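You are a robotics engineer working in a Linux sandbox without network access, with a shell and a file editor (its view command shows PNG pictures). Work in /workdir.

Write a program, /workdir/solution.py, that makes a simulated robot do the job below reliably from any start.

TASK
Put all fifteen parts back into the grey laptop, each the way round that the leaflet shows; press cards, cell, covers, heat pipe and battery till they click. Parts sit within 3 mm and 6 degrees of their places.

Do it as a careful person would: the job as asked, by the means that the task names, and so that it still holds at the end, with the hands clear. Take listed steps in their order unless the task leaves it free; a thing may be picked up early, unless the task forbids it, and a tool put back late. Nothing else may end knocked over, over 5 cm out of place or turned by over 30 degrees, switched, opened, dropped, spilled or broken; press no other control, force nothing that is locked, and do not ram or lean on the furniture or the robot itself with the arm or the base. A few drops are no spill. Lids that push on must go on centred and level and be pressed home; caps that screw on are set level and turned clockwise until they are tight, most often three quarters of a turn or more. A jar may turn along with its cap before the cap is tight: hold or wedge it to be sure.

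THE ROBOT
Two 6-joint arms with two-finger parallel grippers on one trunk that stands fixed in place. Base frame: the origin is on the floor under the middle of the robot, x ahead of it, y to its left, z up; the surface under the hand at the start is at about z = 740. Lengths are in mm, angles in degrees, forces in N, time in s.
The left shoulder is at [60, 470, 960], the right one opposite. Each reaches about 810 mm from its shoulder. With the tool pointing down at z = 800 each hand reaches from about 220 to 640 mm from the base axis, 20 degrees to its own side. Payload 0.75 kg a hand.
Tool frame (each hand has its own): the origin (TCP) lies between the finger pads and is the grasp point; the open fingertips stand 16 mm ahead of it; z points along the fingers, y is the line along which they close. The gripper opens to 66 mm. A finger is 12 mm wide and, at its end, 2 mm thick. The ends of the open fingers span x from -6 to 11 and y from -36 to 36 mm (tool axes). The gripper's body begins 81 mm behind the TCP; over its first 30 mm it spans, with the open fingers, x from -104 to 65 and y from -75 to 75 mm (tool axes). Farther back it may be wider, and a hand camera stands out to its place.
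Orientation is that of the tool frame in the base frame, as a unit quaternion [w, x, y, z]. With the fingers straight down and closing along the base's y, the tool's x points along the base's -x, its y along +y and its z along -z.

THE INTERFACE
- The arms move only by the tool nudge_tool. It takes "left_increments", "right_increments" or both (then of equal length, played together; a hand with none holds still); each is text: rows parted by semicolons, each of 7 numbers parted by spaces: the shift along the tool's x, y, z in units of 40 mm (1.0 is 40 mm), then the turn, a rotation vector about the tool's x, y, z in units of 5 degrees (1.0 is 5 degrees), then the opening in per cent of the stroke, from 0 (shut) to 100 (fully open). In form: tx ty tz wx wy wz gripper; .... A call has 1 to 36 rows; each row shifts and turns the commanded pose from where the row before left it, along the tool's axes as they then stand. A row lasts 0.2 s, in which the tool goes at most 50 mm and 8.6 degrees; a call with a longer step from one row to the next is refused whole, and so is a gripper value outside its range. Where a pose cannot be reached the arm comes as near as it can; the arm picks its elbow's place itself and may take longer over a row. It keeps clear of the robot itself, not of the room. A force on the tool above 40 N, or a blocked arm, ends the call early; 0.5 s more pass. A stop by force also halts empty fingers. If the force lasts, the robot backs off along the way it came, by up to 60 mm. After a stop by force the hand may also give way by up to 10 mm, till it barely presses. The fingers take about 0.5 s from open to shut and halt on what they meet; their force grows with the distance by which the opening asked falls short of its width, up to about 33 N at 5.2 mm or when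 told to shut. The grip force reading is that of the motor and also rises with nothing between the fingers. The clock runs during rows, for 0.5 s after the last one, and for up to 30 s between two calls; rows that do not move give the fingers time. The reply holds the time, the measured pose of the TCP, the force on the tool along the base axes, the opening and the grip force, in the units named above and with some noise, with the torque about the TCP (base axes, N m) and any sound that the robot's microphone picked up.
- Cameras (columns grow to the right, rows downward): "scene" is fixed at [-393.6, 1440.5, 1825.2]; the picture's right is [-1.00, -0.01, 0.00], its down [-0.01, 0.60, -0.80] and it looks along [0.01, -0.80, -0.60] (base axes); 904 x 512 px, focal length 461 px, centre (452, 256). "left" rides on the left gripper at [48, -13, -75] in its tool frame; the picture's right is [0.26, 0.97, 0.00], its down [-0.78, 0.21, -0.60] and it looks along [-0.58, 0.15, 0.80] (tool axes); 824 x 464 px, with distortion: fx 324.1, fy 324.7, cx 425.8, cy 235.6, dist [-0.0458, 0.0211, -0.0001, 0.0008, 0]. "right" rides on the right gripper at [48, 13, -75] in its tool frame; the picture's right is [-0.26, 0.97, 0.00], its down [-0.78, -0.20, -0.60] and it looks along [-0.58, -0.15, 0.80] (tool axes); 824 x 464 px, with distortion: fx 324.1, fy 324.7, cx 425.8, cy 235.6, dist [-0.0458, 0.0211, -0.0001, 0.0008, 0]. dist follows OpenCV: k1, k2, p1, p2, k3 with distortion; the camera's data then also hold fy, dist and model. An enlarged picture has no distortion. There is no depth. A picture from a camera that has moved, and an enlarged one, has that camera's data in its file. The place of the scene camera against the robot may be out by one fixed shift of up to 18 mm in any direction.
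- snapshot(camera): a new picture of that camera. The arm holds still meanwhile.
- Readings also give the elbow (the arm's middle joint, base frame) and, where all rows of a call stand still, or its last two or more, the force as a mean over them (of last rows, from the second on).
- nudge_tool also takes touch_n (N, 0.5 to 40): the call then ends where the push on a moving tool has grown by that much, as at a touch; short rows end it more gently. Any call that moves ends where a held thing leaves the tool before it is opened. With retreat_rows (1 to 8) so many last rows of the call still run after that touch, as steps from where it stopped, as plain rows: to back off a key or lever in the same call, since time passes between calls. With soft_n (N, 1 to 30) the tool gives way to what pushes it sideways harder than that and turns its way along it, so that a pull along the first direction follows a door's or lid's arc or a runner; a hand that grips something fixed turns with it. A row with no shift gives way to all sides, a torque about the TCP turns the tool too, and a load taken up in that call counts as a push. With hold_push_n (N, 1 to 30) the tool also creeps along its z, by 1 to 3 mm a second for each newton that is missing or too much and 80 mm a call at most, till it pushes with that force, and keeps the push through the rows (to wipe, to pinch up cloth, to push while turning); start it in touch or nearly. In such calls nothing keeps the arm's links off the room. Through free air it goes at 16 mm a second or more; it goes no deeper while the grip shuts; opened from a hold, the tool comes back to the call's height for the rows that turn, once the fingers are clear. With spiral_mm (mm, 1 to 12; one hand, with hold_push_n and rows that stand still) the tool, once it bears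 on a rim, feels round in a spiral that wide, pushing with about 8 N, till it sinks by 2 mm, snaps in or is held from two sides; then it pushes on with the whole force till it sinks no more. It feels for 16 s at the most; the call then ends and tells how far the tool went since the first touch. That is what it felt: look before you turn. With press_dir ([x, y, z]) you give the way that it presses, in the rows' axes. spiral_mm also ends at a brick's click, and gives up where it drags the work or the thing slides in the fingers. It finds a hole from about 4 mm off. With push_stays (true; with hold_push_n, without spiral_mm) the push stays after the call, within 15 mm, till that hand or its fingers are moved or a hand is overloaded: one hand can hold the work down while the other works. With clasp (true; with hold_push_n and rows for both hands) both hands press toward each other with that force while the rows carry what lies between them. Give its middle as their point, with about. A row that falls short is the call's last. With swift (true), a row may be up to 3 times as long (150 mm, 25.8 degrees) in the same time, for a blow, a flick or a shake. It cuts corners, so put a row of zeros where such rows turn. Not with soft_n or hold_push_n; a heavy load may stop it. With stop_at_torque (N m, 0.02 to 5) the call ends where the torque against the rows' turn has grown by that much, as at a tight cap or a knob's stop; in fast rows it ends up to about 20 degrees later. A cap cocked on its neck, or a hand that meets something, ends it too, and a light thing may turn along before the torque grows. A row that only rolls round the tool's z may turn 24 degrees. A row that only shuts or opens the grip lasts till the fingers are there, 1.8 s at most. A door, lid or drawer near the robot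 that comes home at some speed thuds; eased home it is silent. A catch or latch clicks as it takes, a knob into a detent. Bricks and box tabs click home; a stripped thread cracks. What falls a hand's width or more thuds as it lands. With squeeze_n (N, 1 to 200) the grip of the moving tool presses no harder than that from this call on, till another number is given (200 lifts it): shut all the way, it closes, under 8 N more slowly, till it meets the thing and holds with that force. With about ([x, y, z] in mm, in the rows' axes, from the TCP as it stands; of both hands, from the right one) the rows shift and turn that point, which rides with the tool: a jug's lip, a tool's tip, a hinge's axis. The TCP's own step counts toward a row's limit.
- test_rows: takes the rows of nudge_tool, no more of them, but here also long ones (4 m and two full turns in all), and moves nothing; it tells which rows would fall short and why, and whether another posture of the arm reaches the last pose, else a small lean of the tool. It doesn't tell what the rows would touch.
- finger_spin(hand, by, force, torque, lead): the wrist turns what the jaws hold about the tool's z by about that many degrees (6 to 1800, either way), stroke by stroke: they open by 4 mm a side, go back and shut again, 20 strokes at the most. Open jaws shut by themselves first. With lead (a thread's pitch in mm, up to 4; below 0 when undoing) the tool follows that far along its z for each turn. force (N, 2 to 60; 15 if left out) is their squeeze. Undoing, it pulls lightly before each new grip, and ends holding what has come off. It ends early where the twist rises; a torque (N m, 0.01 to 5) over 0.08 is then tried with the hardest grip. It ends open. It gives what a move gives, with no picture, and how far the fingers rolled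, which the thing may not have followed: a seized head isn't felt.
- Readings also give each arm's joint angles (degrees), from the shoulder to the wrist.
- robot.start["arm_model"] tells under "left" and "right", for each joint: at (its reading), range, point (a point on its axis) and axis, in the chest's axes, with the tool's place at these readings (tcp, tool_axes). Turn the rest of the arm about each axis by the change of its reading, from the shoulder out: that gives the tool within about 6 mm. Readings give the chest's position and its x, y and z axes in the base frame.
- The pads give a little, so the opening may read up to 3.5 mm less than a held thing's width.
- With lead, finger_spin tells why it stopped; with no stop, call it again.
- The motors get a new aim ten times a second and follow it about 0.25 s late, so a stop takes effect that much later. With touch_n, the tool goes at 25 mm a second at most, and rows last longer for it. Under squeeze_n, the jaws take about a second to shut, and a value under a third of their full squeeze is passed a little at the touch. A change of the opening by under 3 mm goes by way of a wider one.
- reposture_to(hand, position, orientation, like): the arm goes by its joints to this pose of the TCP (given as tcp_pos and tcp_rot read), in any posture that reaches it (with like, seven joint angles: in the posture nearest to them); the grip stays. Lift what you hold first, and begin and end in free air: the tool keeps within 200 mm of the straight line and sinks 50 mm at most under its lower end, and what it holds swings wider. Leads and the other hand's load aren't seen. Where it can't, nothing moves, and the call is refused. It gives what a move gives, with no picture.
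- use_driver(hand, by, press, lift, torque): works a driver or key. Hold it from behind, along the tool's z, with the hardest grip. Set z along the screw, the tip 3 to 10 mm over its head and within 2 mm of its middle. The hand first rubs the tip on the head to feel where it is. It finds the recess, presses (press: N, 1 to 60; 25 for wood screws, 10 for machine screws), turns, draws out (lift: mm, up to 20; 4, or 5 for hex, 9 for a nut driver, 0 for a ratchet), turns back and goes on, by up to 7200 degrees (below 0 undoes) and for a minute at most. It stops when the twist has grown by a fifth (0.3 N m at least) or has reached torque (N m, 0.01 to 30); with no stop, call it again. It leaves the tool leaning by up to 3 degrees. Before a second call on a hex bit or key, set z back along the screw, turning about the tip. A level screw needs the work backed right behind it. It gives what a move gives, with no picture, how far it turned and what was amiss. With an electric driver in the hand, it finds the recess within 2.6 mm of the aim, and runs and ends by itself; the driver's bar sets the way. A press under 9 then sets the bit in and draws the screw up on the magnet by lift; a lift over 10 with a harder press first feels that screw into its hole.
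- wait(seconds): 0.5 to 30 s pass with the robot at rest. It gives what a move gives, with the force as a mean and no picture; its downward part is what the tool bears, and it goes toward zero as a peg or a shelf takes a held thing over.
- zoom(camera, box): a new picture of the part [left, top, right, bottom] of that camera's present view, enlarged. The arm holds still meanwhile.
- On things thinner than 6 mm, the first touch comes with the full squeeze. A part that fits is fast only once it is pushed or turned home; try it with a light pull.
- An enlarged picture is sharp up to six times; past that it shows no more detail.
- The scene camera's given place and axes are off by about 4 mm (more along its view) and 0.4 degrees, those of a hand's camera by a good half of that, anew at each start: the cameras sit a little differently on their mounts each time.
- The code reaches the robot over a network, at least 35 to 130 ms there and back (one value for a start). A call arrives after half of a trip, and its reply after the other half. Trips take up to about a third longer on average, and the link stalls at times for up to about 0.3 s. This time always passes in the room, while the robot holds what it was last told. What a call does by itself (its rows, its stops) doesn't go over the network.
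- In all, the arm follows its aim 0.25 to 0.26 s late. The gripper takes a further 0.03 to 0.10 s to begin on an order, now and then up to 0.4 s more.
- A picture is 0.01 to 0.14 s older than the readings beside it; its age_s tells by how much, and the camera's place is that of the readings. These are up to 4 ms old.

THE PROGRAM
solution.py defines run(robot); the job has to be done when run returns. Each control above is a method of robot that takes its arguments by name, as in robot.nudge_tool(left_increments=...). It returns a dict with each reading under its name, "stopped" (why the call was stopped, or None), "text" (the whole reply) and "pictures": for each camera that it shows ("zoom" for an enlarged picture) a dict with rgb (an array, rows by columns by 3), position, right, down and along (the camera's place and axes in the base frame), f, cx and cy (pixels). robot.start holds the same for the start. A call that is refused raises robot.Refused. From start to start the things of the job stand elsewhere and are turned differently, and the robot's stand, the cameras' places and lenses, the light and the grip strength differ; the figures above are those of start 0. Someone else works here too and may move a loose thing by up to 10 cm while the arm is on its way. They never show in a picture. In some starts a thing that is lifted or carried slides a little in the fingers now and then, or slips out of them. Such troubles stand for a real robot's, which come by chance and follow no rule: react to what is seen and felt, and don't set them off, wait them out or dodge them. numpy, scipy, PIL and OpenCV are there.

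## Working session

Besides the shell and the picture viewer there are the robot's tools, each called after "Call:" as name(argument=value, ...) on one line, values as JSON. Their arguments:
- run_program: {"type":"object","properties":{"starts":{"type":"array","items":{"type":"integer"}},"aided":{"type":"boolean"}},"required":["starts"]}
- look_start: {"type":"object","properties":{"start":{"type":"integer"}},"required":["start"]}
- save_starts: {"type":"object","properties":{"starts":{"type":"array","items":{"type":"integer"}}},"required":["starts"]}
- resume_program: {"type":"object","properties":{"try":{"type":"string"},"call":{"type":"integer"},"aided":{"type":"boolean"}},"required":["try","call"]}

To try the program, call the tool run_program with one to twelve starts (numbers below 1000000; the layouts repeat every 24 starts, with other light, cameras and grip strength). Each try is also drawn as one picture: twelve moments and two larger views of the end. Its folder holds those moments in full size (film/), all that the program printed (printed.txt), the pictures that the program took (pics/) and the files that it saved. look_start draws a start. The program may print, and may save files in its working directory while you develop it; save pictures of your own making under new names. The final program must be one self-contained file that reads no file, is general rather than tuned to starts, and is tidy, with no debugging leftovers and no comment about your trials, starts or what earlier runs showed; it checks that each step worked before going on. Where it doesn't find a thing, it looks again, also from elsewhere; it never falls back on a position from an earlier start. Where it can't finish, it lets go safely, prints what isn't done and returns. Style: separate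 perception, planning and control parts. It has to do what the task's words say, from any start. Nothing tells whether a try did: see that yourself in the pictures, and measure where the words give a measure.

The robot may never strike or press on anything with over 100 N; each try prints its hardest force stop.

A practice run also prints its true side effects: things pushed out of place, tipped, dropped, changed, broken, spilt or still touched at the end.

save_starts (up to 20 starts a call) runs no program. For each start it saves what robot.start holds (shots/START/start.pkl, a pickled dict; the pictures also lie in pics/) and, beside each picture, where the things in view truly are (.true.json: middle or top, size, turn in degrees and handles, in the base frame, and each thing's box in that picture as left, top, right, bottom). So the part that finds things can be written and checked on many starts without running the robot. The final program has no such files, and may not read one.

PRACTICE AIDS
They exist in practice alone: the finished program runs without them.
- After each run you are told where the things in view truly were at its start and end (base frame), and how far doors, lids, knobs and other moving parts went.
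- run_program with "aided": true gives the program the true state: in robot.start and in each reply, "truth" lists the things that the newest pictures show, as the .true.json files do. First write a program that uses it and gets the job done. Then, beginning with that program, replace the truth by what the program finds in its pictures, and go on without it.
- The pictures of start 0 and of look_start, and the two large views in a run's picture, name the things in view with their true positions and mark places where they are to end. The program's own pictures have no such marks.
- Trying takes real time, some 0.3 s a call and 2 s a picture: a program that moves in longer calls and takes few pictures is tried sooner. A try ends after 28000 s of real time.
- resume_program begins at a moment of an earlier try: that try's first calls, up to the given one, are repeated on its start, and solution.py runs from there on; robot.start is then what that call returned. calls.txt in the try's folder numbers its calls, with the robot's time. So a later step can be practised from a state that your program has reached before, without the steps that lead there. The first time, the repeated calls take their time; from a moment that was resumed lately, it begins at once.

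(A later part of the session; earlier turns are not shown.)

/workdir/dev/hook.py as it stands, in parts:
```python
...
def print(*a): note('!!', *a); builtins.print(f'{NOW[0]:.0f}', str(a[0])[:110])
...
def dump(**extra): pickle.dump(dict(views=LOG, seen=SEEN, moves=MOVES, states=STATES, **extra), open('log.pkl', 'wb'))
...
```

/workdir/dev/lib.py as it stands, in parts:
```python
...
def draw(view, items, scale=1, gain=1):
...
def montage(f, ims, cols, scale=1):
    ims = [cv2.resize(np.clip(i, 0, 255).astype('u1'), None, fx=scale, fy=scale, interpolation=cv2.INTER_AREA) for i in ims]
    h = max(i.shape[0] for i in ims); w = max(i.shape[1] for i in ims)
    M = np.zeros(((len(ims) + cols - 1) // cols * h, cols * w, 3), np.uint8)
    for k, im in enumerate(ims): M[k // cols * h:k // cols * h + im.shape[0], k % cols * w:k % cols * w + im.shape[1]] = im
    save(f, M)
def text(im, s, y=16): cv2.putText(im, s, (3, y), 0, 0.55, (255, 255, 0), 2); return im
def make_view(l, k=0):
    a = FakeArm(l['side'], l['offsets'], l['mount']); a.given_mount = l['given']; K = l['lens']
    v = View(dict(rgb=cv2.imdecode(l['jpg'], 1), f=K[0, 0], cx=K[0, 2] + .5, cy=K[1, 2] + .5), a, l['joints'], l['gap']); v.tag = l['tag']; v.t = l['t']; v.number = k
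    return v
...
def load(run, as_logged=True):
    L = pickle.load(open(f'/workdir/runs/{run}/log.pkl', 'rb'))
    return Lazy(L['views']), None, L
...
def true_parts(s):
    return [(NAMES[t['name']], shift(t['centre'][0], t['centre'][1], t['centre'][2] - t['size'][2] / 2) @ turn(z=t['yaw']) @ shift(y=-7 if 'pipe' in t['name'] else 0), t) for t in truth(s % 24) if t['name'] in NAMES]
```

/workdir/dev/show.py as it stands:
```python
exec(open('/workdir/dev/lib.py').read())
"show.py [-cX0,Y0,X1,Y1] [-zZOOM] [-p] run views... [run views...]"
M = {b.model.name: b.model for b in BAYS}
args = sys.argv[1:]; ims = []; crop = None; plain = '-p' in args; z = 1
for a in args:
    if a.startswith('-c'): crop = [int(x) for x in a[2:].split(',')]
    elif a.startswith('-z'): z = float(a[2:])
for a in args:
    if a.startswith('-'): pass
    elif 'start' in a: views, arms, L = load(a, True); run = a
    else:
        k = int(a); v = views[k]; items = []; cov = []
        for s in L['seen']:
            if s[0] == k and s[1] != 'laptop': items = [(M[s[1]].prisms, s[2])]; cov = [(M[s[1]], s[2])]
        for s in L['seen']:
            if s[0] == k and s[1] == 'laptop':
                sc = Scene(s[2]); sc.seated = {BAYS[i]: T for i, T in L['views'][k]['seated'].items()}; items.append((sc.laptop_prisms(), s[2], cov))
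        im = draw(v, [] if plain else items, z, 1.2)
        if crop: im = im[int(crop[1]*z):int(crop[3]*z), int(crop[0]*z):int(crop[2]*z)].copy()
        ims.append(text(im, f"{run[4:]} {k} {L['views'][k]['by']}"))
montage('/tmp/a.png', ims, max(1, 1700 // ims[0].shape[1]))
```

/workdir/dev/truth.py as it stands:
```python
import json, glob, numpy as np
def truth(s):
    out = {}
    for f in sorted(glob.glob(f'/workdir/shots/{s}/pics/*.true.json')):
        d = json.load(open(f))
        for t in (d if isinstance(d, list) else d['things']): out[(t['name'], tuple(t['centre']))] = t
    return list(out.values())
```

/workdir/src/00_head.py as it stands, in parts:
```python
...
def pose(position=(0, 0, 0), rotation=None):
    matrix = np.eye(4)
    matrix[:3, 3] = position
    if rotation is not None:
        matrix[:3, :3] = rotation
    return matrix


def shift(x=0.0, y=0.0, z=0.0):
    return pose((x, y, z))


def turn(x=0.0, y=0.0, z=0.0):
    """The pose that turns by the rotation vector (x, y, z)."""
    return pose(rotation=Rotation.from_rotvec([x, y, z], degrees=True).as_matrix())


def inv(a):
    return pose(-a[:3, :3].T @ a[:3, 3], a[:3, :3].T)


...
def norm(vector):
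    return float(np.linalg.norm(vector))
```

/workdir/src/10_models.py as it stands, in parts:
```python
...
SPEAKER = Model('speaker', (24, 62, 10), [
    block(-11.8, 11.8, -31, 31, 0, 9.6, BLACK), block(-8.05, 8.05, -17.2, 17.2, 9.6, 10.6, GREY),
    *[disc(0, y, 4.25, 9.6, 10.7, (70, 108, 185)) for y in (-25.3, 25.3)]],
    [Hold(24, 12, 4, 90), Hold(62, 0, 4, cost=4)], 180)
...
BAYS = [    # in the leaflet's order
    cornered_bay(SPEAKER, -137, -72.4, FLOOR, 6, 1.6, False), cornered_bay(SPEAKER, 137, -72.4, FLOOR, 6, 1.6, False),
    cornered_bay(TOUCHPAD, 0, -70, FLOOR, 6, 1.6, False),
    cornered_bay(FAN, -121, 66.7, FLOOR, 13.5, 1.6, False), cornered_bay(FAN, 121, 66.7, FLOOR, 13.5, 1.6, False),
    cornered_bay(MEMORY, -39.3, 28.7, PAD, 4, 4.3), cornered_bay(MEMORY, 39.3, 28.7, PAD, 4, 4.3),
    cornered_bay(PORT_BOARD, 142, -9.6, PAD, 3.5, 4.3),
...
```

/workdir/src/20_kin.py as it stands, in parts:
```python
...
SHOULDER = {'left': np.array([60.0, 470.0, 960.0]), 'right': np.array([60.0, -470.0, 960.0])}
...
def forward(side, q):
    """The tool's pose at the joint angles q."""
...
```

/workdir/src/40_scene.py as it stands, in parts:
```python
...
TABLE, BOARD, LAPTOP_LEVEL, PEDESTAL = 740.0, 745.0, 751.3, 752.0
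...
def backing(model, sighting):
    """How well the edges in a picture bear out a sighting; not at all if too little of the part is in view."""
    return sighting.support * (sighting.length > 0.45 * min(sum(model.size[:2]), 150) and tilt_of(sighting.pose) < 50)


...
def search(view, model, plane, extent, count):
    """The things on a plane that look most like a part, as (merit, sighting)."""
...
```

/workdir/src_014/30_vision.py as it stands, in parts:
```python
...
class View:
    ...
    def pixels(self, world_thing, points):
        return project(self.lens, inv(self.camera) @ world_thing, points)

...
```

```bash
cd /workdir; export OMP_NUM_THREADS=1; grep -B28 "passed its limit" runs/017_start42/notes.txt | head -16 | cut -c1-170; cat > /tmp/mv.py <<'E'
exec(open('/workdir/dev/lib.py').read())
L=pickle.load(open(f'/workdir/runs/{sys.argv[1]}/log.pkl','rb'))
for m in L['moves']:
    if int(sys.argv[2])<=m['call']<=int(sys.argv[3]): print(m['call'],m['by'][:6],m['n'],'daim',(m['aim']-m['before'][0]).round(1),'dread',(m['read']-m['before'][1]).round(1),'lag',(m['aim']-m['read']).round(1),'sag',m['sag'].round(1),'q',m['read'].round(0),np.round(m['force']))
E
python /tmp/mv.py 017_start42 424 469
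```

```text
 542.6 #407     creep 2 [ 0.9 -0.3  6.  -0.1 -0.5 -0.4] -> [ 0.9  0.4  2.6  0.1 -1.8  0.5] 1.4
 544.0 #409     sight 115 0.82 63 [ 0.09  0.05 -0.09] [ 0.02 -0.07  0.36] at [514.7 377.9 747. ] tilt 0.2
 547.0 #412     creep 3 [-2.2  1.1 -3.9 -0.2  0.5 -0.1] -> [ 2.6 -0.   1.4 -0.4  0.4  0.6] 3.8
 550.1 #415     inhand 116 0.70 32 [0.22 0.52 0.61] [-0.04  0.15  0.  ] at [514.9 378.6 771.8] tilt 0.5
 550.1 #415   held gap 18.5 tip in part [[-0.1, 0.4, -3.0], [9.6, 0.4, -0.6]] turn [-0.   0.3 -0. ]
 554.0 #417     inhand 117 0.85 32 [ 0.3  -0.93  2.06] [-0.23  0.81 -0.  ] at [435.4  89.6 783.2] tilt 1.0
 554.0 #417     laptop 117 0.71 1681 [-0.72 -0.31  0.53] [-0.42 -0.8   0.  ] z 750.0
 554.0 #417   land at [-14.1  -15.6    1.95] 0
 555.6 #419     inhand 118 0.85 31 [ 0.07 -0.09  1.28] [-0.08  0.44 -0.  ] at [436.6  87.4 759.5] tilt 0.7
 555.6 #419     laptop 118 0.69 1353 [0.08 0.41 0.49] [-0.29 -0.77  0.  ] z 750.5
 555.6 #419     off [1.78 3.32 7.18] [0.38 0.08 0.03]
 560.9 #424     creep 5 [-2.   0.7 -1.1 -0.4  0.  -0. ] -> [-0.7  0.7 -1.1  0.4 -0.2 -0.5] 0.6
 562.0 #426     inhand 119 0.78 31 [-0.05 -0.11  0.3 ] [-0.03  0.12  0.03] at [435.3  87.4 759.8] tilt 1.5
 562.0 #426     laptop 119 0.68 1356 [0.04 0.01 0.  ] [-0.4  -0.81  0.  ] z 750.5
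 562.0 #426     off [1.87 2.06 7.42] [ 0.17 -0.66  0.5 ]
 571.4 #435     creep 8 [-0.8  1.3 -6.   0.5  0.2 -0.1] -> [1.  1.3 0.2 0.  3.6 0.4] 1.6
424 follow 1 daim [-0.  -0.1  0.1  0.2 -0.2 -0.6] dread [ 0. -0.  0.  0. -0.  0.] lag [ 0.3 -0.6  1.   0.4 -0.4 -0.9] sag [ 0.3 -0.6  0.6  0.4 -0.4 -0.2] q [ 39.  43.  82.  21.  47. 121.] [10. -6.  1.]
425 follow 2 daim [ 0.   2.3 -0.3  0.  -0.   0.3] dread [-0.1  0.  -0.   0.2  0.  -0.1] lag [ 0.4  1.7  0.7  0.3 -0.5 -0.5] sag [ 0.3 -0.6  0.7  0.4 -0.4 -0.6] q [ 39.  43.  82.  21.  47. 121.] [ 3. -1. 16.]
427 follow 2 daim [-0.1 -4.4 -0.   0.2  0.  -0.1] dread [ 0.1 -0.6  0.2 -0.1  0.1 -0.3] lag [ 0.2 -2.1  0.5  0.6 -0.5 -0.3] sag [ 0.3 -0.6  0.7  0.4 -0.4 -0.6] q [ 39.  43.  83.  21.  48. 121.] [ 14. -10.  -7.]
428 follow 1 daim [ 0.1  1.4  1.9  0.6 -2.3 -1.2] dread [ 0.1 -0.2  2.   0.2 -2.4 -0.9] lag [ 0.2 -0.6  0.3  0.9 -0.5 -0.7] sag [ 0.3 -0.8  0.7  0.4 -0.4 -0.6] q [ 39.  42.  85.  21.  45. 120.] [ 5. -3.  2.]
429 follow 1 daim [ 0.1 -0.2 -0.3  0.2 -0.8  0.3] dread [ 0.2  0.  -0.   0.1 -0.7  0.3] lag [ 0.2 -0.8  0.1  1.1 -0.6 -0.6] sag [ 0.3 -0.8  0.1  0.7 -0.2 -0.4] q [ 39.  42.  85.  21.  45. 120.] [ 2. -1. -1.]
430 follow 1 daim [ 0.1 -1.7  1.  -0.2 -1.3 -0.3] dread [ 0.1 -0.3  0.7  0.4 -1.2 -0.6] lag [ 0.2 -2.2  0.5  0.5 -0.7 -0.3] sag [ 0.3 -0.8  0.1  0.8 -0.3 -0.4] q [ 39.  42.  85.  21.  43. 119.] [12. -8. -8.]
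431 follow 1 daim [ 0.1  1.4 -0.3 -0.7  0.2  1.1] dread [ 0.3 -0.1  0.2 -0.9 -0.4  1.4] lag [ 0.1 -0.8 -0.   0.6 -0.1 -0.6] sag [ 0.3 -0.9  0.2  0.7 -0.5 -0. ] q [ 40.  42.  86.  20.  43. 121.] [ 6. -4. -2.]
432 follow 1 daim [ 0.1 -1.6  0.2 -0.8 -0.2 -0.3] dread [ 0.1 -0.1 -0.  -0.4  0.  -0.7] lag [ 0.1 -2.2  0.2  0.3 -0.4 -0.2] sag [ 0.2 -0.9  0.2  0.8 -0.3 -0.9] q [ 40.  42.  86.  20.  43. 120.] [ 13. -11.  -8.]
433 follow 1 daim [ 0.1  1.4 -0.  -0.7  0.   0.9] dread [ 0.2 -0.1  0.1 -1.1 -0.2  1. ] lag [-0.  -0.8  0.1  0.6 -0.1 -0.4] sag [ 0.2 -0.9  0.2  0.5 -0.3 -0.5] q [ 40.  42.  86.  19.  43. 121.] [-5.  5. -1.]
434 follow 1 daim [ 0.1 -0.1  0.1 -0.4 -0.6  0.5] dread [ 0.2  0.  -0.  -0.3 -0.2  0.3] lag [-0.  -0.9  0.2  0.5 -0.6 -0.2] sag [ 0.1 -0.9  0.2  0.8 -0.3 -0.7] q [ 40.  42.  86.  19.  43. 121.] [ 5. -5.  0.]
435 follow 1 daim [ 0.1  0.  -0.  -0.8  0.2  0.7] dread [ 0.1  0.  -0.1 -0.6  0.   0.4] lag [ 0.  -0.9  0.3  0.3 -0.3  0. ] sag [ 0.1 -0.9  0.2  0.7 -0.3 -0.5] q [ 40.  42.  86.  18.  43. 122.] [ 4. -4.  1.]
436 follow 2 daim [ 0.1  2.2 -0.1  0.2  0.  -0.3] dread [ 0.   0.  -0.1 -0.3  0.1  0.4] lag [ 0.1  1.3  0.3  0.7 -0.4 -0.7] sag [ 0.1 -0.9  0.2  0.5 -0.3 -0.3] q [ 40.  42.  85.  18.  43. 122.] [-7.  7. 12.]
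438 follow 2 daim [ 0.  -4.3 -0.1 -0.3  0.1  0.4] dread [ 0.1 -0.7 -0.   0.   0.1 -0. ] lag [ 0.  -2.4  0.2  0.5 -0.4 -0.2] sag [ 0.1 -0.9  0.2  0.5 -0.3 -0.3] q [ 40.  41.  85.  18.  43. 122.] [-1. -0. -8.]
439 follow 1 daim [ 0.1 -0.2  2.4  0.  -3.5 -0. ] dread [-0.  -0.5  2.1 -0.2 -3.4  0.2] lag [ 0.1 -2.1  0.5  0.7 -0.5 -0.5] sag [ 0.1 -1.   0.2  0.5 -0.3 -0.3] q [ 40.  41.  88.  18.  39. 122.] [ 14. -12.  -6.]
440 follow 1 daim [-0.   1.4  0.6  0.5 -0.8 -0.7] dread [ 0.1 -0.1  0.4  0.2 -1.  -0.1] lag [ 0.1 -0.6  0.7  1.  -0.3 -1.1] sag [ 0.1 -0.8  0.2  0.5 -0.2 -0.3] q [ 40.  41.  88.  18.  39. 122.] [11. -7.  4.]
441 follow 1 daim [ 0.1 -0.1  0.3  0.2  0.2 -0.4] dread [-0.  -0.1  0.2  0.  -0.1 -0. ] lag [ 0.1 -0.7  0.9  1.1  0.  -1.5] sag [ 0.1 -0.8  0.5  0.8 -0.1 -0.8] q [ 40.  40.  88.  18.  38. 122.] [ 12. -10.   2.]
442 follow 1 daim [-0.  -0.1  0.2  0.2 -0.1 -0.4] dread [-0.  -0.1  0.1  0.3  0.1 -0.9] lag [ 0.2 -0.7  1.   1.  -0.1 -1. ] sag [ 0.1 -0.8  0.6  0.9 -0.1 -1.2] q [ 40.  40.  88.  18.  39. 121.] [ 10. -10.   1.]
443 follow 1 daim [-0.  -0.1  0.7  0.4 -1.1 -0.2] dread [ 0.  -0.4  1.   0.6 -1.1 -0.4] lag [ 0.1 -0.4  0.7  0.8 -0.1 -0.8] sag [ 0.1 -0.8  0.7  0.8 -0.1 -0.7] q [ 40.  40.  89.  19.  37. 121.] [ 12. -10.   4.]
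444 follow 1 daim [ 0.  -0.4  0.4 -0.2 -1.  -0.2] dread [ 0.  -0.2  0.5  0.1 -0.6 -0.4] lag [ 0.1 -0.6  0.7  0.4 -0.5 -0.6] sag [ 0.1 -0.8  0.4  0.6  0.2 -0.5] q [ 40.  40.  90.  19.  37. 120.] [ 12. -10.   2.]
445 follow 1 daim [ 0.  -0.2  0.7  0.6 -1.5 -0.3] dread [ 0.1 -0.4  1.1  0.2 -1.8 -0. ] lag [-0.  -0.3  0.3  0.9 -0.2 -0.8] sag [ 0.1 -0.8  0.4  0.6 -0.2 -0.3] q [ 40.  39.  91.  19.  35. 120.] [ 8. -6.  5.]
446 follow 1 daim [ 0.1 -0.4  0.7  0.3 -1.5 -0.5] dread [ 0.1 -0.1  0.4  0.2 -0.8 -0.3] lag [ 0.1 -0.6  0.6  0.9 -0.9 -1. ] sag [ 0.1 -0.8 -0.   0.7  0.1 -0.5] q [ 41.  39.  91.  19.  34. 120.] [ 8. -6.  1.]
447 follow 2 daim [ 0.1  2.4 -0.3 -0.2  0.2  0.3] dread [ 0.  -0.   0.1 -0.  -0.4  0.2] lag [ 0.1  1.8  0.2  0.8 -0.2 -0.9] sag [ 0.1 -0.8  0.3  0.7 -0.6 -0.7] q [ 41.  39.  91.  19.  34. 120.] [-12.  11.  17.]
449 follow 2 daim [ 0.  -4.7  0.1 -0.  -0.4  0.2] dread [-0.  -0.7 -0.  -0.1 -0.2 -0.4] lag [ 0.2 -2.2  0.3  0.8 -0.4 -0.3] sag [ 0.1 -0.8  0.3  0.7 -0.6 -0.7] q [ 41.  38.  91.  19.  34. 120.] [ 8. -8. -8.]
450 follow 1 daim [-0.   3.8  0.4 -0.6 -0.2  0.2] dread [-0.   0.6  0.4 -0.3 -0.3 -0.1] lag [ 0.2  1.   0.3  0.5 -0.3 -0. ] sag [ 0.1 -0.8  0.3  0.7 -0.6 -0.6] q [ 41.  39.  92.  19.  33. 120.] [ 3. -3. 14.]
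451 follow 1 daim [-0.   0.4 -0.3  0.7 -0.6 -0.3] dread [ 0.1 -0.1  0.2  0.  -0.4  0.5] lag [ 0.1  1.5 -0.2  1.2 -0.5 -0.9] sag [ 0.1 -0.4  0.   0.7 -0.6 -0.3] q [ 41.  39.  92.  19.  33. 120.] [-10.   9.  15.]
452 follow 1 daim [ 0.1  0.4  0.2 -0.2  0.2  0.3] dread [-0.1  0.1 -0.1  0.5 -0.2 -0.3] lag [ 0.3  1.8  0.1  0.4 -0.1 -0.3] sag [ 0.1  0.1  0.   1.  -0.3 -0.6] q [ 40.  39.  92.  19.  33. 120.] [-6.  7. 17.]
453 follow 1 daim [-0.1  0.3  0.4  0.7 -0.2 -1.1] dread [-0.1  0.1 -0.1  0.7  0.1 -0.9] lag [ 0.3  2.   0.6  0.4 -0.4 -0.5] sag [ 0.1  0.4  0.   0.6 -0.3 -0.6] q [ 40.  39.  92.  20.  33. 119.] [-3.  4. 19.]
454 follow 1 daim [-0.1  0.3  0.3  0.2  0.1 -0.4] dread [-0.  0. -0.  0.  0. -0.] lag [ 0.1  2.2  0.9  0.6 -0.3 -0.9] sag [ 0.1  0.6  0.3  0.2 -0.3 -0.2] q [ 40.  39.  92.  20.  33. 119.] [-5.  6. 20.]
455 follow 1 daim [-0.   0.3 -0.3 -0.2  0.7 -0.2] dread [-0.   0.2 -0.4 -0.   0.6 -0.2] lag [ 0.2  2.4  1.   0.4 -0.2 -0.8] sag [ 0.1  0.9  0.6  0.4 -0.3 -0.6] q [ 40.  39.  91.  20.  33. 119.] [-10.   8.  21.]
456 follow 1 daim [-0.   0.3 -0.3 -0.   0.5  0.3] dread [0. 0. 0. 0. 0. 0.] lag [ 0.1  2.7  0.8  0.4  0.3 -0.5] sag [ 0.1  1.   0.8  0.4 -0.5 -0.5] q [ 40.  39.  91.  20.  33. 119.] [-7.  6. 22.]
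457 follow 1 daim [0.  0.3 0.  0.  0.5 0. ] dread [-0.   0.1 -0.1  0.1  0.2  0. ] lag [ 0.2  3.   0.9  0.3  0.6 -0.5] sag [ 0.1  1.4  0.8  0.4  0.  -0.5] q [ 40.  39.  91.  20.  34. 119.] [-9.  7. 25.]
458 follow 2 daim [-0.   1.2 -0.1  0.1 -0.2  0. ] dread [-0.1  0.1 -0.2  0.3  0.3 -0.1] lag [ 0.2  4.1  0.9  0.1  0.1 -0.4] sag [ 0.1  1.6  0.8  0.4  0.3 -0.5] q [ 40.  39.  91.  21.  34. 119.] [-6.  7. 34.]
460 follow 2 daim [-0.1 -4.6 -0.2  0.3  0.3 -0.1] dread [ 0.  -0.1  0.1  0.1  0.2 -0. ] lag [ 0.1 -0.5  0.7  0.3  0.1 -0.5] sag [ 0.1  1.6  0.8  0.4  0.3 -0.5] q [ 40.  39.  91.  21.  34. 119.] [ 2. -2.  2.]
461 follow 1 daim [ 0.   1.4  0.5  0.1  0.2 -0. ] dread [ 0.1 -0.1  0.2 -0.3 -0.   0.5] lag [ 0.   1.   1.   0.7  0.4 -1. ] sag [ 0.1  0.9  0.8  0.4  0.3 -0.5] q [ 40.  39.  91.  20.  34. 119.] [11. -8. 12.]
462 follow 1 daim [ 0.1 -0.1  0.9  0.5 -1.8 -0.8] dread [ 0.  -0.3  0.8  0.6 -1.3 -0.7] lag [ 0.1  1.2  1.   0.6 -0.2 -1.1] sag [ 0.1  0.9  0.7  0.4  0.3 -0.7] q [ 40.  39.  92.  21.  33. 119.] [ 9. -7. 13.]
463 follow 1 daim [ 0.  -0.3  0.9  0.6 -1.6 -0.9] dread [ 0.1 -0.3  0.9  0.4 -1.5 -0.8] lag [ 0.   1.2  0.9  0.8 -0.3 -1.2] sag [ 0.1  0.9  0.7  0.4  0.1 -0.8] q [ 40.  39.  93.  21.  31. 118.] [ 6. -4. 16.]
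464 follow 1 daim [ 0.1 -0.3  0.9  0.6 -1.7 -0.7] dread [ 0.1 -0.4  1.1  0.6 -1.7 -0.6] lag [ 0.   1.3  0.8  0.8 -0.2 -1.3] sag [ 0.1  0.9  0.7  0.6 -0.  -0.9] q [ 40.  38.  94.  22.  30. 117.] [ 6. -3. 16.]
465 follow 1 daim [ 0.1 -0.4  0.9  0.8 -1.9 -1. ] dread [-0.  -0.2  1.   1.3 -1.6 -2. ] lag [ 0.1  1.1  0.8  0.3 -0.5 -0.4] sag [ 0.1  0.9  0.5  0.6  0.  -1. ] q [ 40.  38.  95.  23.  28. 115.] [ 2. -2. 17.]
466 follow 1 daim [-0.  -0.2  0.8  0.8 -1.7 -0.6] dread [ 0.2 -0.3  0.8  0.3 -1.6 -0. ] lag [-0.   1.2  0.8  0.9 -0.7 -0.9] sag [ 0.1  0.9  0.5  0.1 -0.3 -0.1] q [ 41.  38.  96.  23.  26. 115.] [ 2. -2. 19.]
467 follow 1 daim [ 0.1 -0.3  0.8  0.7 -1.6 -0.8] dread [ 0.1 -0.2  0.6  0.8 -1.3 -0.6] lag [ 0.   1.1  1.   0.7 -1.  -1.1] sag [ 0.1  0.9  0.5  0.7 -0.4 -0.6] q [ 41.  38.  96.  24.  25. 115.] [ 1. -1. 18.]
468 follow 1 daim [ 0.1  1.6 -0.3 -1.4  0.2  0.9] dread [ 0.2 -0.   0.1 -1.1 -0.3  0.7] lag [-0.1  2.7  0.6  0.5 -0.4 -0.8] sag [ 0.1  0.9  0.7  0.5 -0.7 -0.8] q [ 41.  37.  97.  23.  25. 115.] [-14.  12.  27.]
469 follow 3 daim [ 0.2 -1.4  0.1  0.  -0.4 -0.1] dread [ 0.1 -0.   0.  -0.2 -0.2  0.2] lag [ 0.1  1.4  0.7  0.7 -0.7 -1.1] sag [ 0.1  1.4  0.7  0.7 -0.7 -1.1] q [ 41.  37.  97.  23.  25. 115.] [-1.  1.  2.]
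```

```bash
cd /workdir; export OMP_NUM_THREADS=1; python dev/show.py 017_start42 119 120 121 122
```

```text
(no output)
```

View /tmp/a.png

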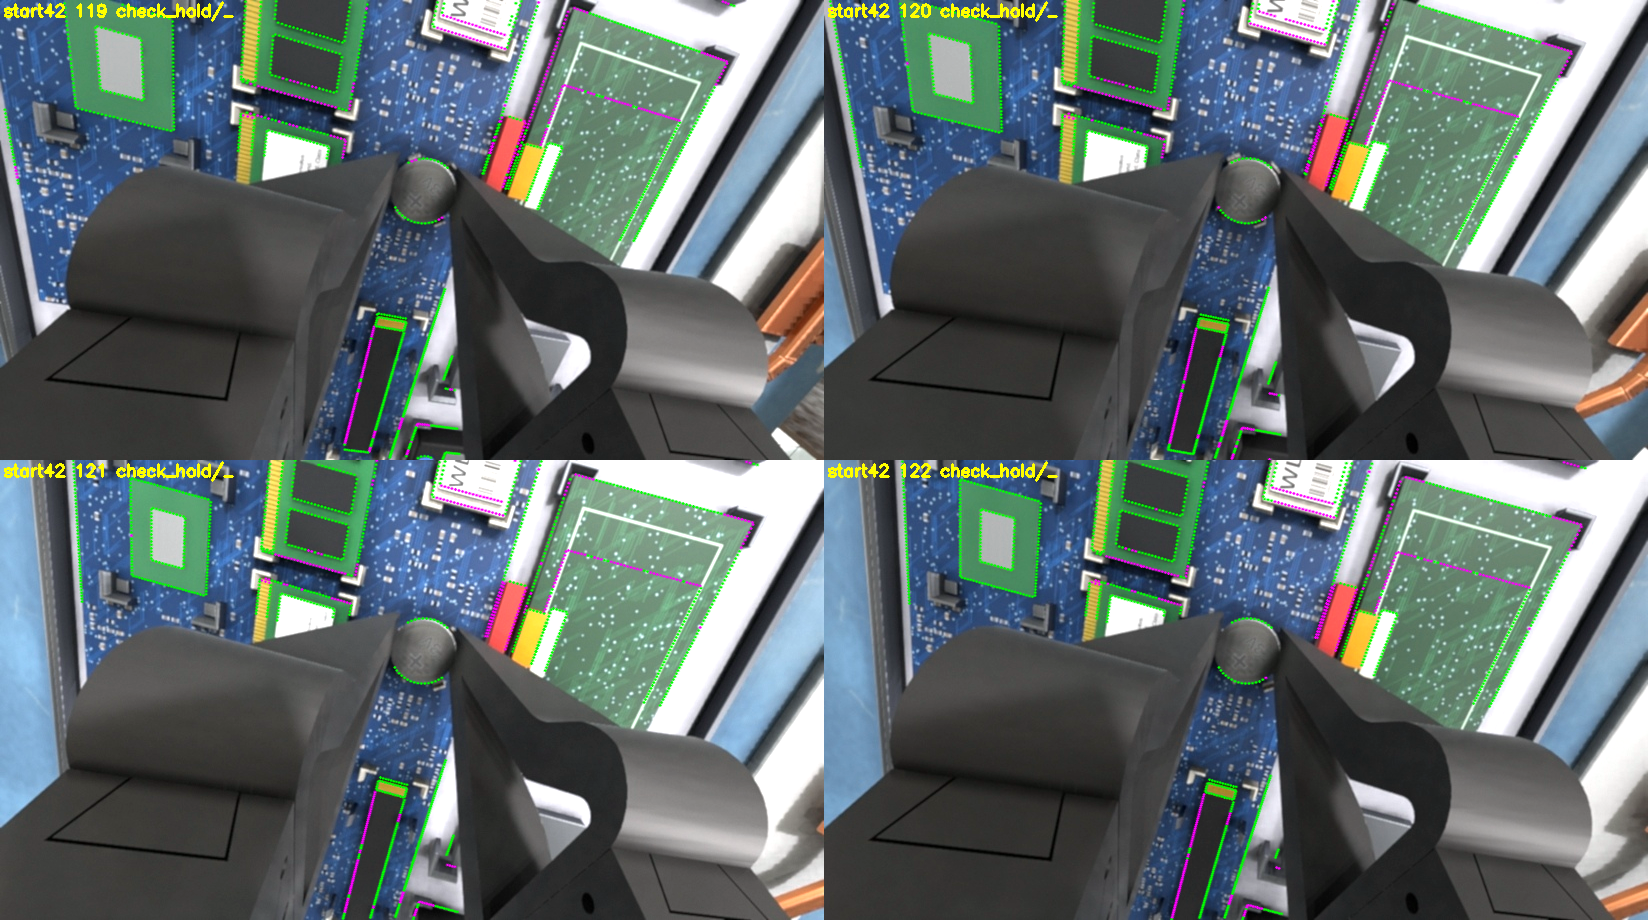

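```bash
cd /workdir; export OMP_NUM_THREADS=1; grep -E "discover|PICK speaker|!!|== (bay|FAILED) [01] " runs/017_start40/notes.txt | cut -c1-330 | head -60; cat > /tmp/sag.py <<'E'
exec(open('/workdir/dev/lib.py').read())
R=[]
for run in sorted(glob.glob('runs/017_*')):
    L=pickle.load(open(run+'/log.pkl','rb'))
    S=np.array([np.r_[m['sag'],norm(forward(m['side'],m['read'])[:2,3]-SHOULDER[m['side']][:2]),m['n']] for m in L['moves']])
    print(run[5:], np.percentile(S[:,1],[0,1,10,50,90,99,100]), np.percentile(S[:,2],[0,1,50,99,100])); R.append(S)
S=np.vstack(R)
for a in range(200,750,50):
    s=S[(S[:,6]>=a)&(S[:,6]<a+50)&(S[:,7]>3)]
    if len(s): print(a,len(s),np.percentile(s[:,1],[0,2,50,98,100]))
for j in range(6): print(j,np.percentile(S[:,j],[0,0.5,5,50,95,99.5,100]))
E
python /tmp/sag.py; python - <<'E'
exec(open('/workdir/dev/lib.py').read())
print([(m.name,T[:3,3]) for m,T,t in true_parts(16) if m is SPEAKER])
E
```

```text
  55.4 #32   discover [0, 1, 2, 3, 4, 8, 9, 10, 11] 1 [('heat pipe', 244, 40, -84)] missing ['speaker', 'touchpad', 'fan', 'memory module', 'port board', 'wireless card', 'clock cell', 'drive card', 'shield', 'heat spreader', 'battery']
  55.4 #32   discover [5, 6, 7, 12, 13, 14] 11 [('shield', 257, -392, -82), ('heat spreader', 439, 295, -90), ('memory module', 349, -246, -88), ('fan', 605, -228, 168), ('memory module', 348, -351, -92), ('fan', 694, 234, 52), ('touchpad', 354, 405, -89), ('wireless card', 508, 272, -88), ('drive card', 436, 408, -86), ('port b
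  87.4 #34   discover [15] 1 [] missing ['speaker']
  89.7 #36   discover [16] 1 [] missing ['speaker']
  92.5 #38   discover [17] 1 [] missing ['speaker']
  95.4 #40   discover [18] 1 [] missing ['speaker']
  98.2 #42   discover [19] 1 [] missing ['speaker']
 101.9 #44   discover [20] 1 [] missing ['speaker']
 104.5 #46   discover [21] 1 [] missing ['speaker']
 107.6 #48   discover [22] 1 [] missing ['speaker']
 110.2 #50   discover [23] 1 [] missing ['speaker']
 113.8 #52   discover [24] 1 [] missing ['speaker']
 117.2 #54   discover [25] 1 [] missing ['speaker']
 119.6 #56   discover [26] 1 [] missing ['speaker']
 123.1 #58   discover [27] 1 [] missing ['speaker']
 126.2 #60   discover [28] 1 [] missing ['speaker']
 128.9 #62   discover [29] 1 [] missing ['speaker']
 132.7 #64   discover [30] 1 [] missing ['speaker']
 141.7 #67   discover [31] 1 [] missing ['speaker']
 144.5 #69   discover [32] 1 [] missing ['speaker']
 148.4 #71   discover [33] 1 [] missing ['speaker']
 151.9 #73   discover [34] 1 [] missing ['speaker']
 155.7 #75   discover [35] 1 [] missing ['speaker']
 160.8 #77   discover [36] 1 [] missing ['speaker']
 164.8 #79   discover [37] 1 [] missing ['speaker']
 167.7 #81   discover [38] 1 [] missing ['speaker']
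 171.4 #83   discover [39] 1 [] missing ['speaker']
 171.4 #83 == bay 0 speaker state 1
 176.8 #85   discover [40] 1 [] missing ['speaker']
 179.2 #87   discover [41] 1 [] missing ['speaker']
 181.7 #89   discover [42] 1 [] missing ['speaker']
 184.4 #91   discover [43] 1 [] missing ['speaker']
 192.8 #94   discover [44] 1 [] missing ['speaker']
 196.2 #96   discover [45] 1 [] missing ['speaker']
 198.6 #98   discover [46] 1 [] missing ['speaker']
 201.7 #100   discover [47] 1 [] missing ['speaker']
 208.2 #103   discover [48] 1 [] missing ['speaker']
 210.9 #105   discover [49] 1 [] missing ['speaker']
 217.5 #108   discover [50] 1 [] missing ['speaker']
 221.1 #110   discover [51] 1 [] missing ['speaker']
 228.2 #113   discover [52] 1 [] missing ['speaker']
 234.5 #116   discover [53] 1 [] missing ['speaker']
 239.7 #119   discover [54] 1 [] missing ['speaker']
 245.0 #122   discover [55] 1 [] missing ['speaker']
 250.4 #125   discover [56] 1 [] missing ['speaker']
 256.2 #128   discover [57] 1 [] missing ['speaker']
 262.0 #131   discover [58] 1 [] missing ['speaker']
 267.0 #134   discover [59] 1 [] missing ['speaker']
 271.0 #137   discover [60] 1 [] missing ['speaker']
 275.2 #140   discover [61] 1 [] missing ['speaker']
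 279.6 #143   discover [62] 1 [] missing ['speaker']
 283.1 #145   discover [63] 1 [] missing ['speaker']
 288.4 #148   discover [64] 1 [] missing ['speaker']
 288.4 #148 PICK speaker [279. 517. 742.] left cost 0.0 pitch 14 spin 0 width 24 at [0. 2. 5.]
 321.9 #175 == bay 1 speaker state 2
 331.7 #178   discover [73] 1 [] missing ['speaker']
 333.9 #180   discover [74] 1 [] missing ['speaker']
 336.4 #182   discover [75] 1 [] missing ['speaker']
 339.1 #184   discover [76] 1 [] missing ['speaker']
 341.7 #186   discover [77] 1 [] missing ['speaker']
017_start26 [-3.71 -3.25 -2.54 -1.74 -0.9  -0.03  0.21] [-1.49 -1.46 -0.24  1.28  1.67]
017_start28 [-5.41 -4.23 -3.06 -2.22 -1.59 -0.34  0.49] [-1.51 -0.8   0.64  3.72  6.29]
017_start29 [-2.06 -1.98 -1.64 -1.04 -0.47  0.16  0.47] [-1.23 -0.5   0.38  1.71  1.81]
017_start36 [-2.4  -2.   -1.7  -1.12 -0.47 -0.02  0.39] [-1.71 -0.95  0.31  1.47  2.16]
017_start37 [-2.66 -2.49 -2.1  -1.57 -0.48  0.07  0.3 ] [-2.47 -2.13 -0.2   1.26  2.17]
017_start38 [-2.13 -1.99 -1.76 -1.07 -0.4  -0.03  0.27] [-1.45 -1.26  0.08  0.9   2.32]
017_start40 [-3.23 -2.82 -1.97 -1.38 -0.13  1.08  1.32] [-2.16 -1.76 -0.14  1.69  1.74]
017_start41 [-2.21 -2.15 -1.87 -1.07 -0.5   0.04  0.47] [-0.7  -0.46  0.4   1.57  1.59]
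017_start42 [-2.15 -1.93 -1.56 -0.89 -0.37  1.36  1.63] [-1.07 -0.96  0.04  1.19  1.95]
017_start45 [-2.07 -2.02 -1.46 -0.99 -0.4   0.02  0.29] [-1.07 -0.6   0.28  1.53  2.  ]
017_start46 [-2.65 -1.94 -1.27 -0.81 -0.26  0.74  0.99] [-1.67 -1.2   0.16  1.49  2.66]
017_start47 [-2.91 -2.1  -1.77 -1.21 -0.57  0.06  0.42] [-2.06 -1.43  0.17  1.64  2.42]
200 13 [-1.99 -1.98 -0.46  0.47  0.47]
250 22 [-2.54 -2.15 -0.25  0.69  0.74]
300 81 [-5.41 -3.72 -0.93  0.41  0.76]
350 177 [-2.81 -2.01 -0.89  0.82  1.12]
400 88 [-2.63 -2.26 -0.78  0.64  1.12]
450 187 [-2.39 -2.08 -1.02  0.09  1.1 ]
500 259 [-3.71 -2.57 -0.96  0.45  1.39]
550 301 [-3.98 -3.22 -1.23  0.21  1.32]
600 322 [-5.29 -3.69 -1.49  0.    0.55]
650 148 [-5.01 -3.96 -1.34  0.04  0.49]
700 23 [-5.41 -4.92 -2.35 -0.41 -0.36]
0 [-1.02 -0.56 -0.31 -0.01  0.29  0.93  1.7 ]
1 [-5.41 -3.71 -2.55 -1.26 -0.26  0.81  1.63]
2 [-2.47 -1.7  -0.81  0.18  1.32  2.67  6.29]
3 [-4.96 -2.96 -1.4   0.    0.99  1.58  2.04]
4 [-2.84 -1.5  -0.91 -0.23  0.44  0.97  1.7 ]
5 [-2.18 -1.23 -0.76  0.    1.02  2.66  4.96]
[('speaker', array([282., 515., 740.])), ('speaker', array([ 213., -217.,  743.]))]
```

```bash
cd /workdir; export OMP_NUM_THREADS=1; grep -E "discover.*\('speaker|PICK speaker" runs/017_start40/notes.txt | cut -c1-130; cat > /tmp/v.py <<'E'
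exec(open('/workdir/dev/lib.py').read())
views,_,L=load('017_start40'); ims=[]
P=np.array([[213,-217,750.]])
for k in range(len(views)):
    if 'overlook' not in L['views'][k]['by'] or k>64 and k<150: continue
    l=dict(L['views'][k]); 
    if k<15:
        last=[x for x in L['views'] if x['side']==l['side']][-1]; l['mount']=last['mount']; l['offsets']=last['offsets']
    v=make_view(l,k); p=v.pixels(np.eye(4),P)[0]
    if 0<p[0]<824 and 0<p[1]<460:
        eye,ahead=v.camera[:3,3],v.camera[:3,:3]@np.linalg.inv(v.lens)@[412,230,1]
        middle=eye+ahead*(BOARD-eye[2])/ahead[2]
        plane=shift(*middle[:2],BOARD+2)@turn(z=np.degrees(np.arctan2(v.camera[1,0],v.camera[0,0])))
        reach=np.minimum(norm(middle-eye)/v.lens[0,0]*np.array([412,260]),450)
        F=search(v,SPEAKER,plane,reach,4)
        print(k,p.round(),v.hidden[int(p[1]),int(p[0])],[(round(a,2),round(s.support,2),round(s.length),s.pose[:3,3].round().tolist()) for a,s in F if norm(s.pose[:2,3]-P[0,:2])<40])
        im=draw(v,[(SPEAKER.prisms,s.pose) for a,s in F],1,1.2); cv2.circle(im,tuple(p.astype(int)),70,(255,0,0),1); ims.append(text(im,str(k)))
montage('/tmp/a.png',ims[:6],2)
E
python /tmp/v.py
```

```text
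  55.4 #32   discover [5, 6, 7, 12, 13, 14] 11 [('shield', 257, -392, -82), ('heat spreader', 439, 295, -90), ('memory module', 34
 288.4 #148 PICK speaker [279. 517. 742.] left cost 0.0 pitch 14 spin 0 width 24 at [0. 2. 5.]
 984.8 #672   discover [222] 1 [('speaker', 204, -219, -20)] missing []
 984.8 #672 PICK speaker [ 204. -219.  746.] right cost 4.5 pitch 32 spin 0 width 62 at [-4.  0.  7.]
6 [185. 309.] 0 [(np.float64(0.49), np.float64(0.83), 244, [204.0, -220.0, 741.0])]
7 [ 99. 104.] 0 [(np.float64(0.49), np.float64(0.85), 325, [204.0, -216.0, 741.0])]
31 [ 67. 409.] 1 []
33 [300. 328.] 0 [(np.float64(0.5), np.float64(0.82), 322, [207.0, -217.0, 741.0]), (np.float64(0.03), np.float64(0.38), 325, [213.0, -203.0, 746.0])]
36 [190.  64.] 0 [(np.float64(0.46), np.float64(0.84), 280, [207.0, -214.0, 742.0]), (np.float64(-0.03), np.float64(0.37), 325, [204.0, -229.0, 749.0])]
48 [ 69. 402.] 1 []
49 [304. 332.] 0 [(np.float64(0.56), np.float64(0.83), 322, [207.0, -217.0, 741.0]), (np.float64(0.09), np.float64(0.4), 325, [213.0, -204.0, 746.0])]
56 [192.  65.] 0 [(np.float64(0.47), np.float64(0.84), 287, [207.0, -214.0, 743.0]), (np.float64(-0.01), np.float64(0.37), 325, [204.0, -229.0, 749.0])]
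222 [ 71. 411.] 0 [(np.float64(0.62), np.float64(0.91), 201, [204.0, -219.0, 744.0])]
```

View /tmp/a.png

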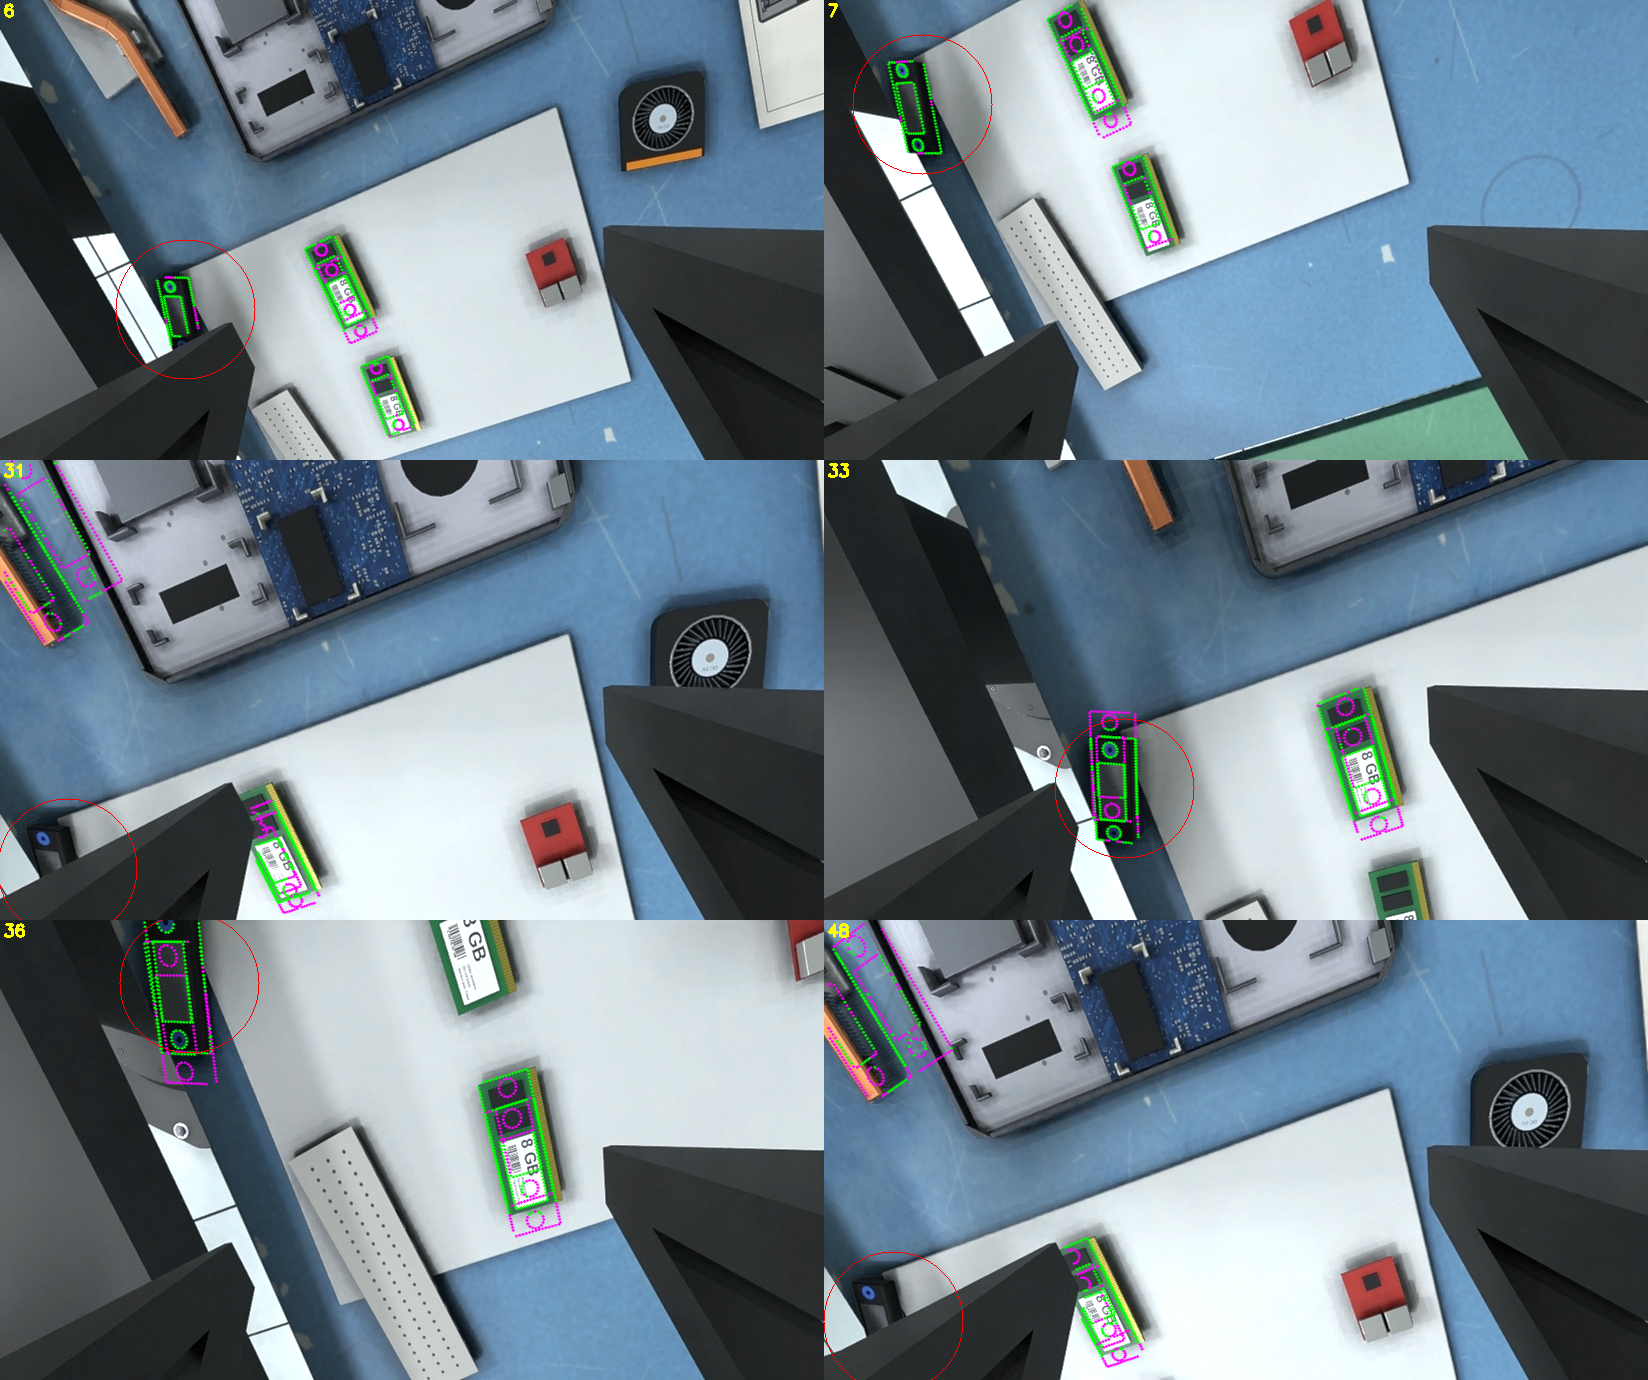

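```bash
cd /workdir; export OMP_NUM_THREADS=1; cat dev/disc.py; cat > /tmp/gain.py <<'E'
exec(open('/workdir/dev/lib.py').read())
from multiprocessing import Pool
cv2.setNumThreads(1)
def errs(view, prisms, world_thing):
    labels = view.labels(prisms, world_thing)
    gains, squares, weights = np.geomspace(0.4, 1.6, 37)[:, None], [], []
    for colour in {prism.colour for prism in prisms if np.ptp(prism.outline, axis=0).max() > 3}:
        seen = view.image[np.isin(labels, [k for k, prism in enumerate(prisms) if prism.colour == colour])]
        if len(seen) > 5:
            expected = np.minimum(gains * np.add(colour, 25), 250 + 25)
            squares.append((np.log((np.median(seen, axis=0) + 25) / expected) ** 2).mean(1))
            weights.append(len(seen) ** 0.5)
    return np.average(squares, axis=0, weights=weights) ** 0.5 if weights else np.ones(37)
def work(run):
    views,_,L=load(run); out=[]; s=int(run.split('start')[1]); TP=true_parts(s)
    for k in range(len(views)):
        l=dict(L['views'][k])
        if 'overlook' not in l['by'] or not (k in (5,6,7,12,13,14) or run.endswith('40') and 15<=k<40): continue
        last=[x for x in L['views'] if x['side']==l['side']][-1]; l['mount']=last['mount']; l['offsets']=last['offsets']
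        v=make_view(l,k)
        eye,ahead=v.camera[:3,3],v.camera[:3,:3]@np.linalg.inv(v.lens)@[412,230,1]
        middle=eye+ahead*(BOARD-eye[2])/ahead[2]
        plane=shift(*middle[:2],BOARD+2)@turn(z=np.degrees(np.arctan2(v.camera[1,0],v.camera[0,0])))
        reach=np.minimum(norm(middle-eye)/v.lens[0,0]*np.array([412,260]),450)
        for m in dict.fromkeys(b.model for b in BAYS):
            for a,S in search(v,m,plane,reach,4):
                if backing(m,S)>0.5 and S.length>0.9*sum(m.size[:2]):
                    d=min([norm(T[:2,3]-S.pose[:2,3]) for mm,T,t in TP if mm is m] or [999])
                    out.append((run,k,m.name,d,backing(m,S),errs(v,m.prisms,S.pose),S.pose[:3,3]))
    return out
with Pool(2) as p: R=sum(p.map(work,[r[5:] for r in sorted(glob.glob('runs/017_*'))],1),[])
pickle.dump(R,open('/tmp/gain.pkl','wb'))
E
timeout 570 python /tmp/gain.py; ls -la /tmp/gain.pkl
```

```text
"disc.py run...: search merits on survey views against the truth"
exec(open('/workdir/dev/data.py').read())
from multiprocessing import Pool
cv2.setNumThreads(1)
def survey_views(run):
    L = pickle.load(open(f'/workdir/runs/{run}/log.pkl', 'rb')); st = L['states'][0]; out = []
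    for k, l in enumerate(L['views']):
        if l['tag'] == '':
            a = st['arms'][l['side']]; out.append(make_view({**l, 'offsets': a['offsets'], 'mount': a['mount']}, k))
    return out, st
def work(run):
    views, st = survey_views(run); T = true_parts(int(run.split('start')[1])); lines = [run]; t = time.time()
    for model in dict.fromkeys(b.model for b in BAYS):
        row = []
        for v in [v for v in views if (v.number in (5, 6, 11, 12)) != (model is HEAT_PIPE) and v.number < 13]:
            for value, s in search_view(v, model, 2 + 2 * sum(b.model is model for b in BAYS)):
                true = [p for p in T if p[0] is model and norm(p[1][:2, 3] - s.pose[:2, 3]) < 14]
                ok = true and (not model.period or abs(wrap(yaw_of(s.pose) - yaw_of(true[0][1]), model.period)) < 10)
                if s.length > 0.9 * sum(model.size[:2]) and (value > 0.45 or true): row.append((-value, f"{v.number}:{value:.2f}{'' if ok else '?' if true else 'X'}"))
        lines.append(f'  {model.name:14} ' + ' '.join(r[1] for r in sorted(row)))
    return '\n'.join(lines) + f'\n  {time.time() - t:.0f} s'
def search_view(view, model, count):
    eye, ahead = view.camera[:3, 3], view.camera[:3, :3] @ np.linalg.inv(view.lens) @ [412, 230, 1]
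    middle = eye + ahead * (BOARD - eye[2]) / ahead[2]
    plane = shift(*middle[:2], BOARD + 2) @ turn(z=np.degrees(np.arctan2(view.camera[1, 0], view.camera[0, 0])))
    return search(view, model, plane, norm(middle - eye) / view.lens[0, 0] * np.array([412, 260]), count)
if __name__ == '__main__':
    with Pool(2) as p: print('\n'.join(p.map(work, sys.argv[1:])))
-rw-r--r-- 1 agent agent 662138 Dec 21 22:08 /tmp/gain.pkl
```

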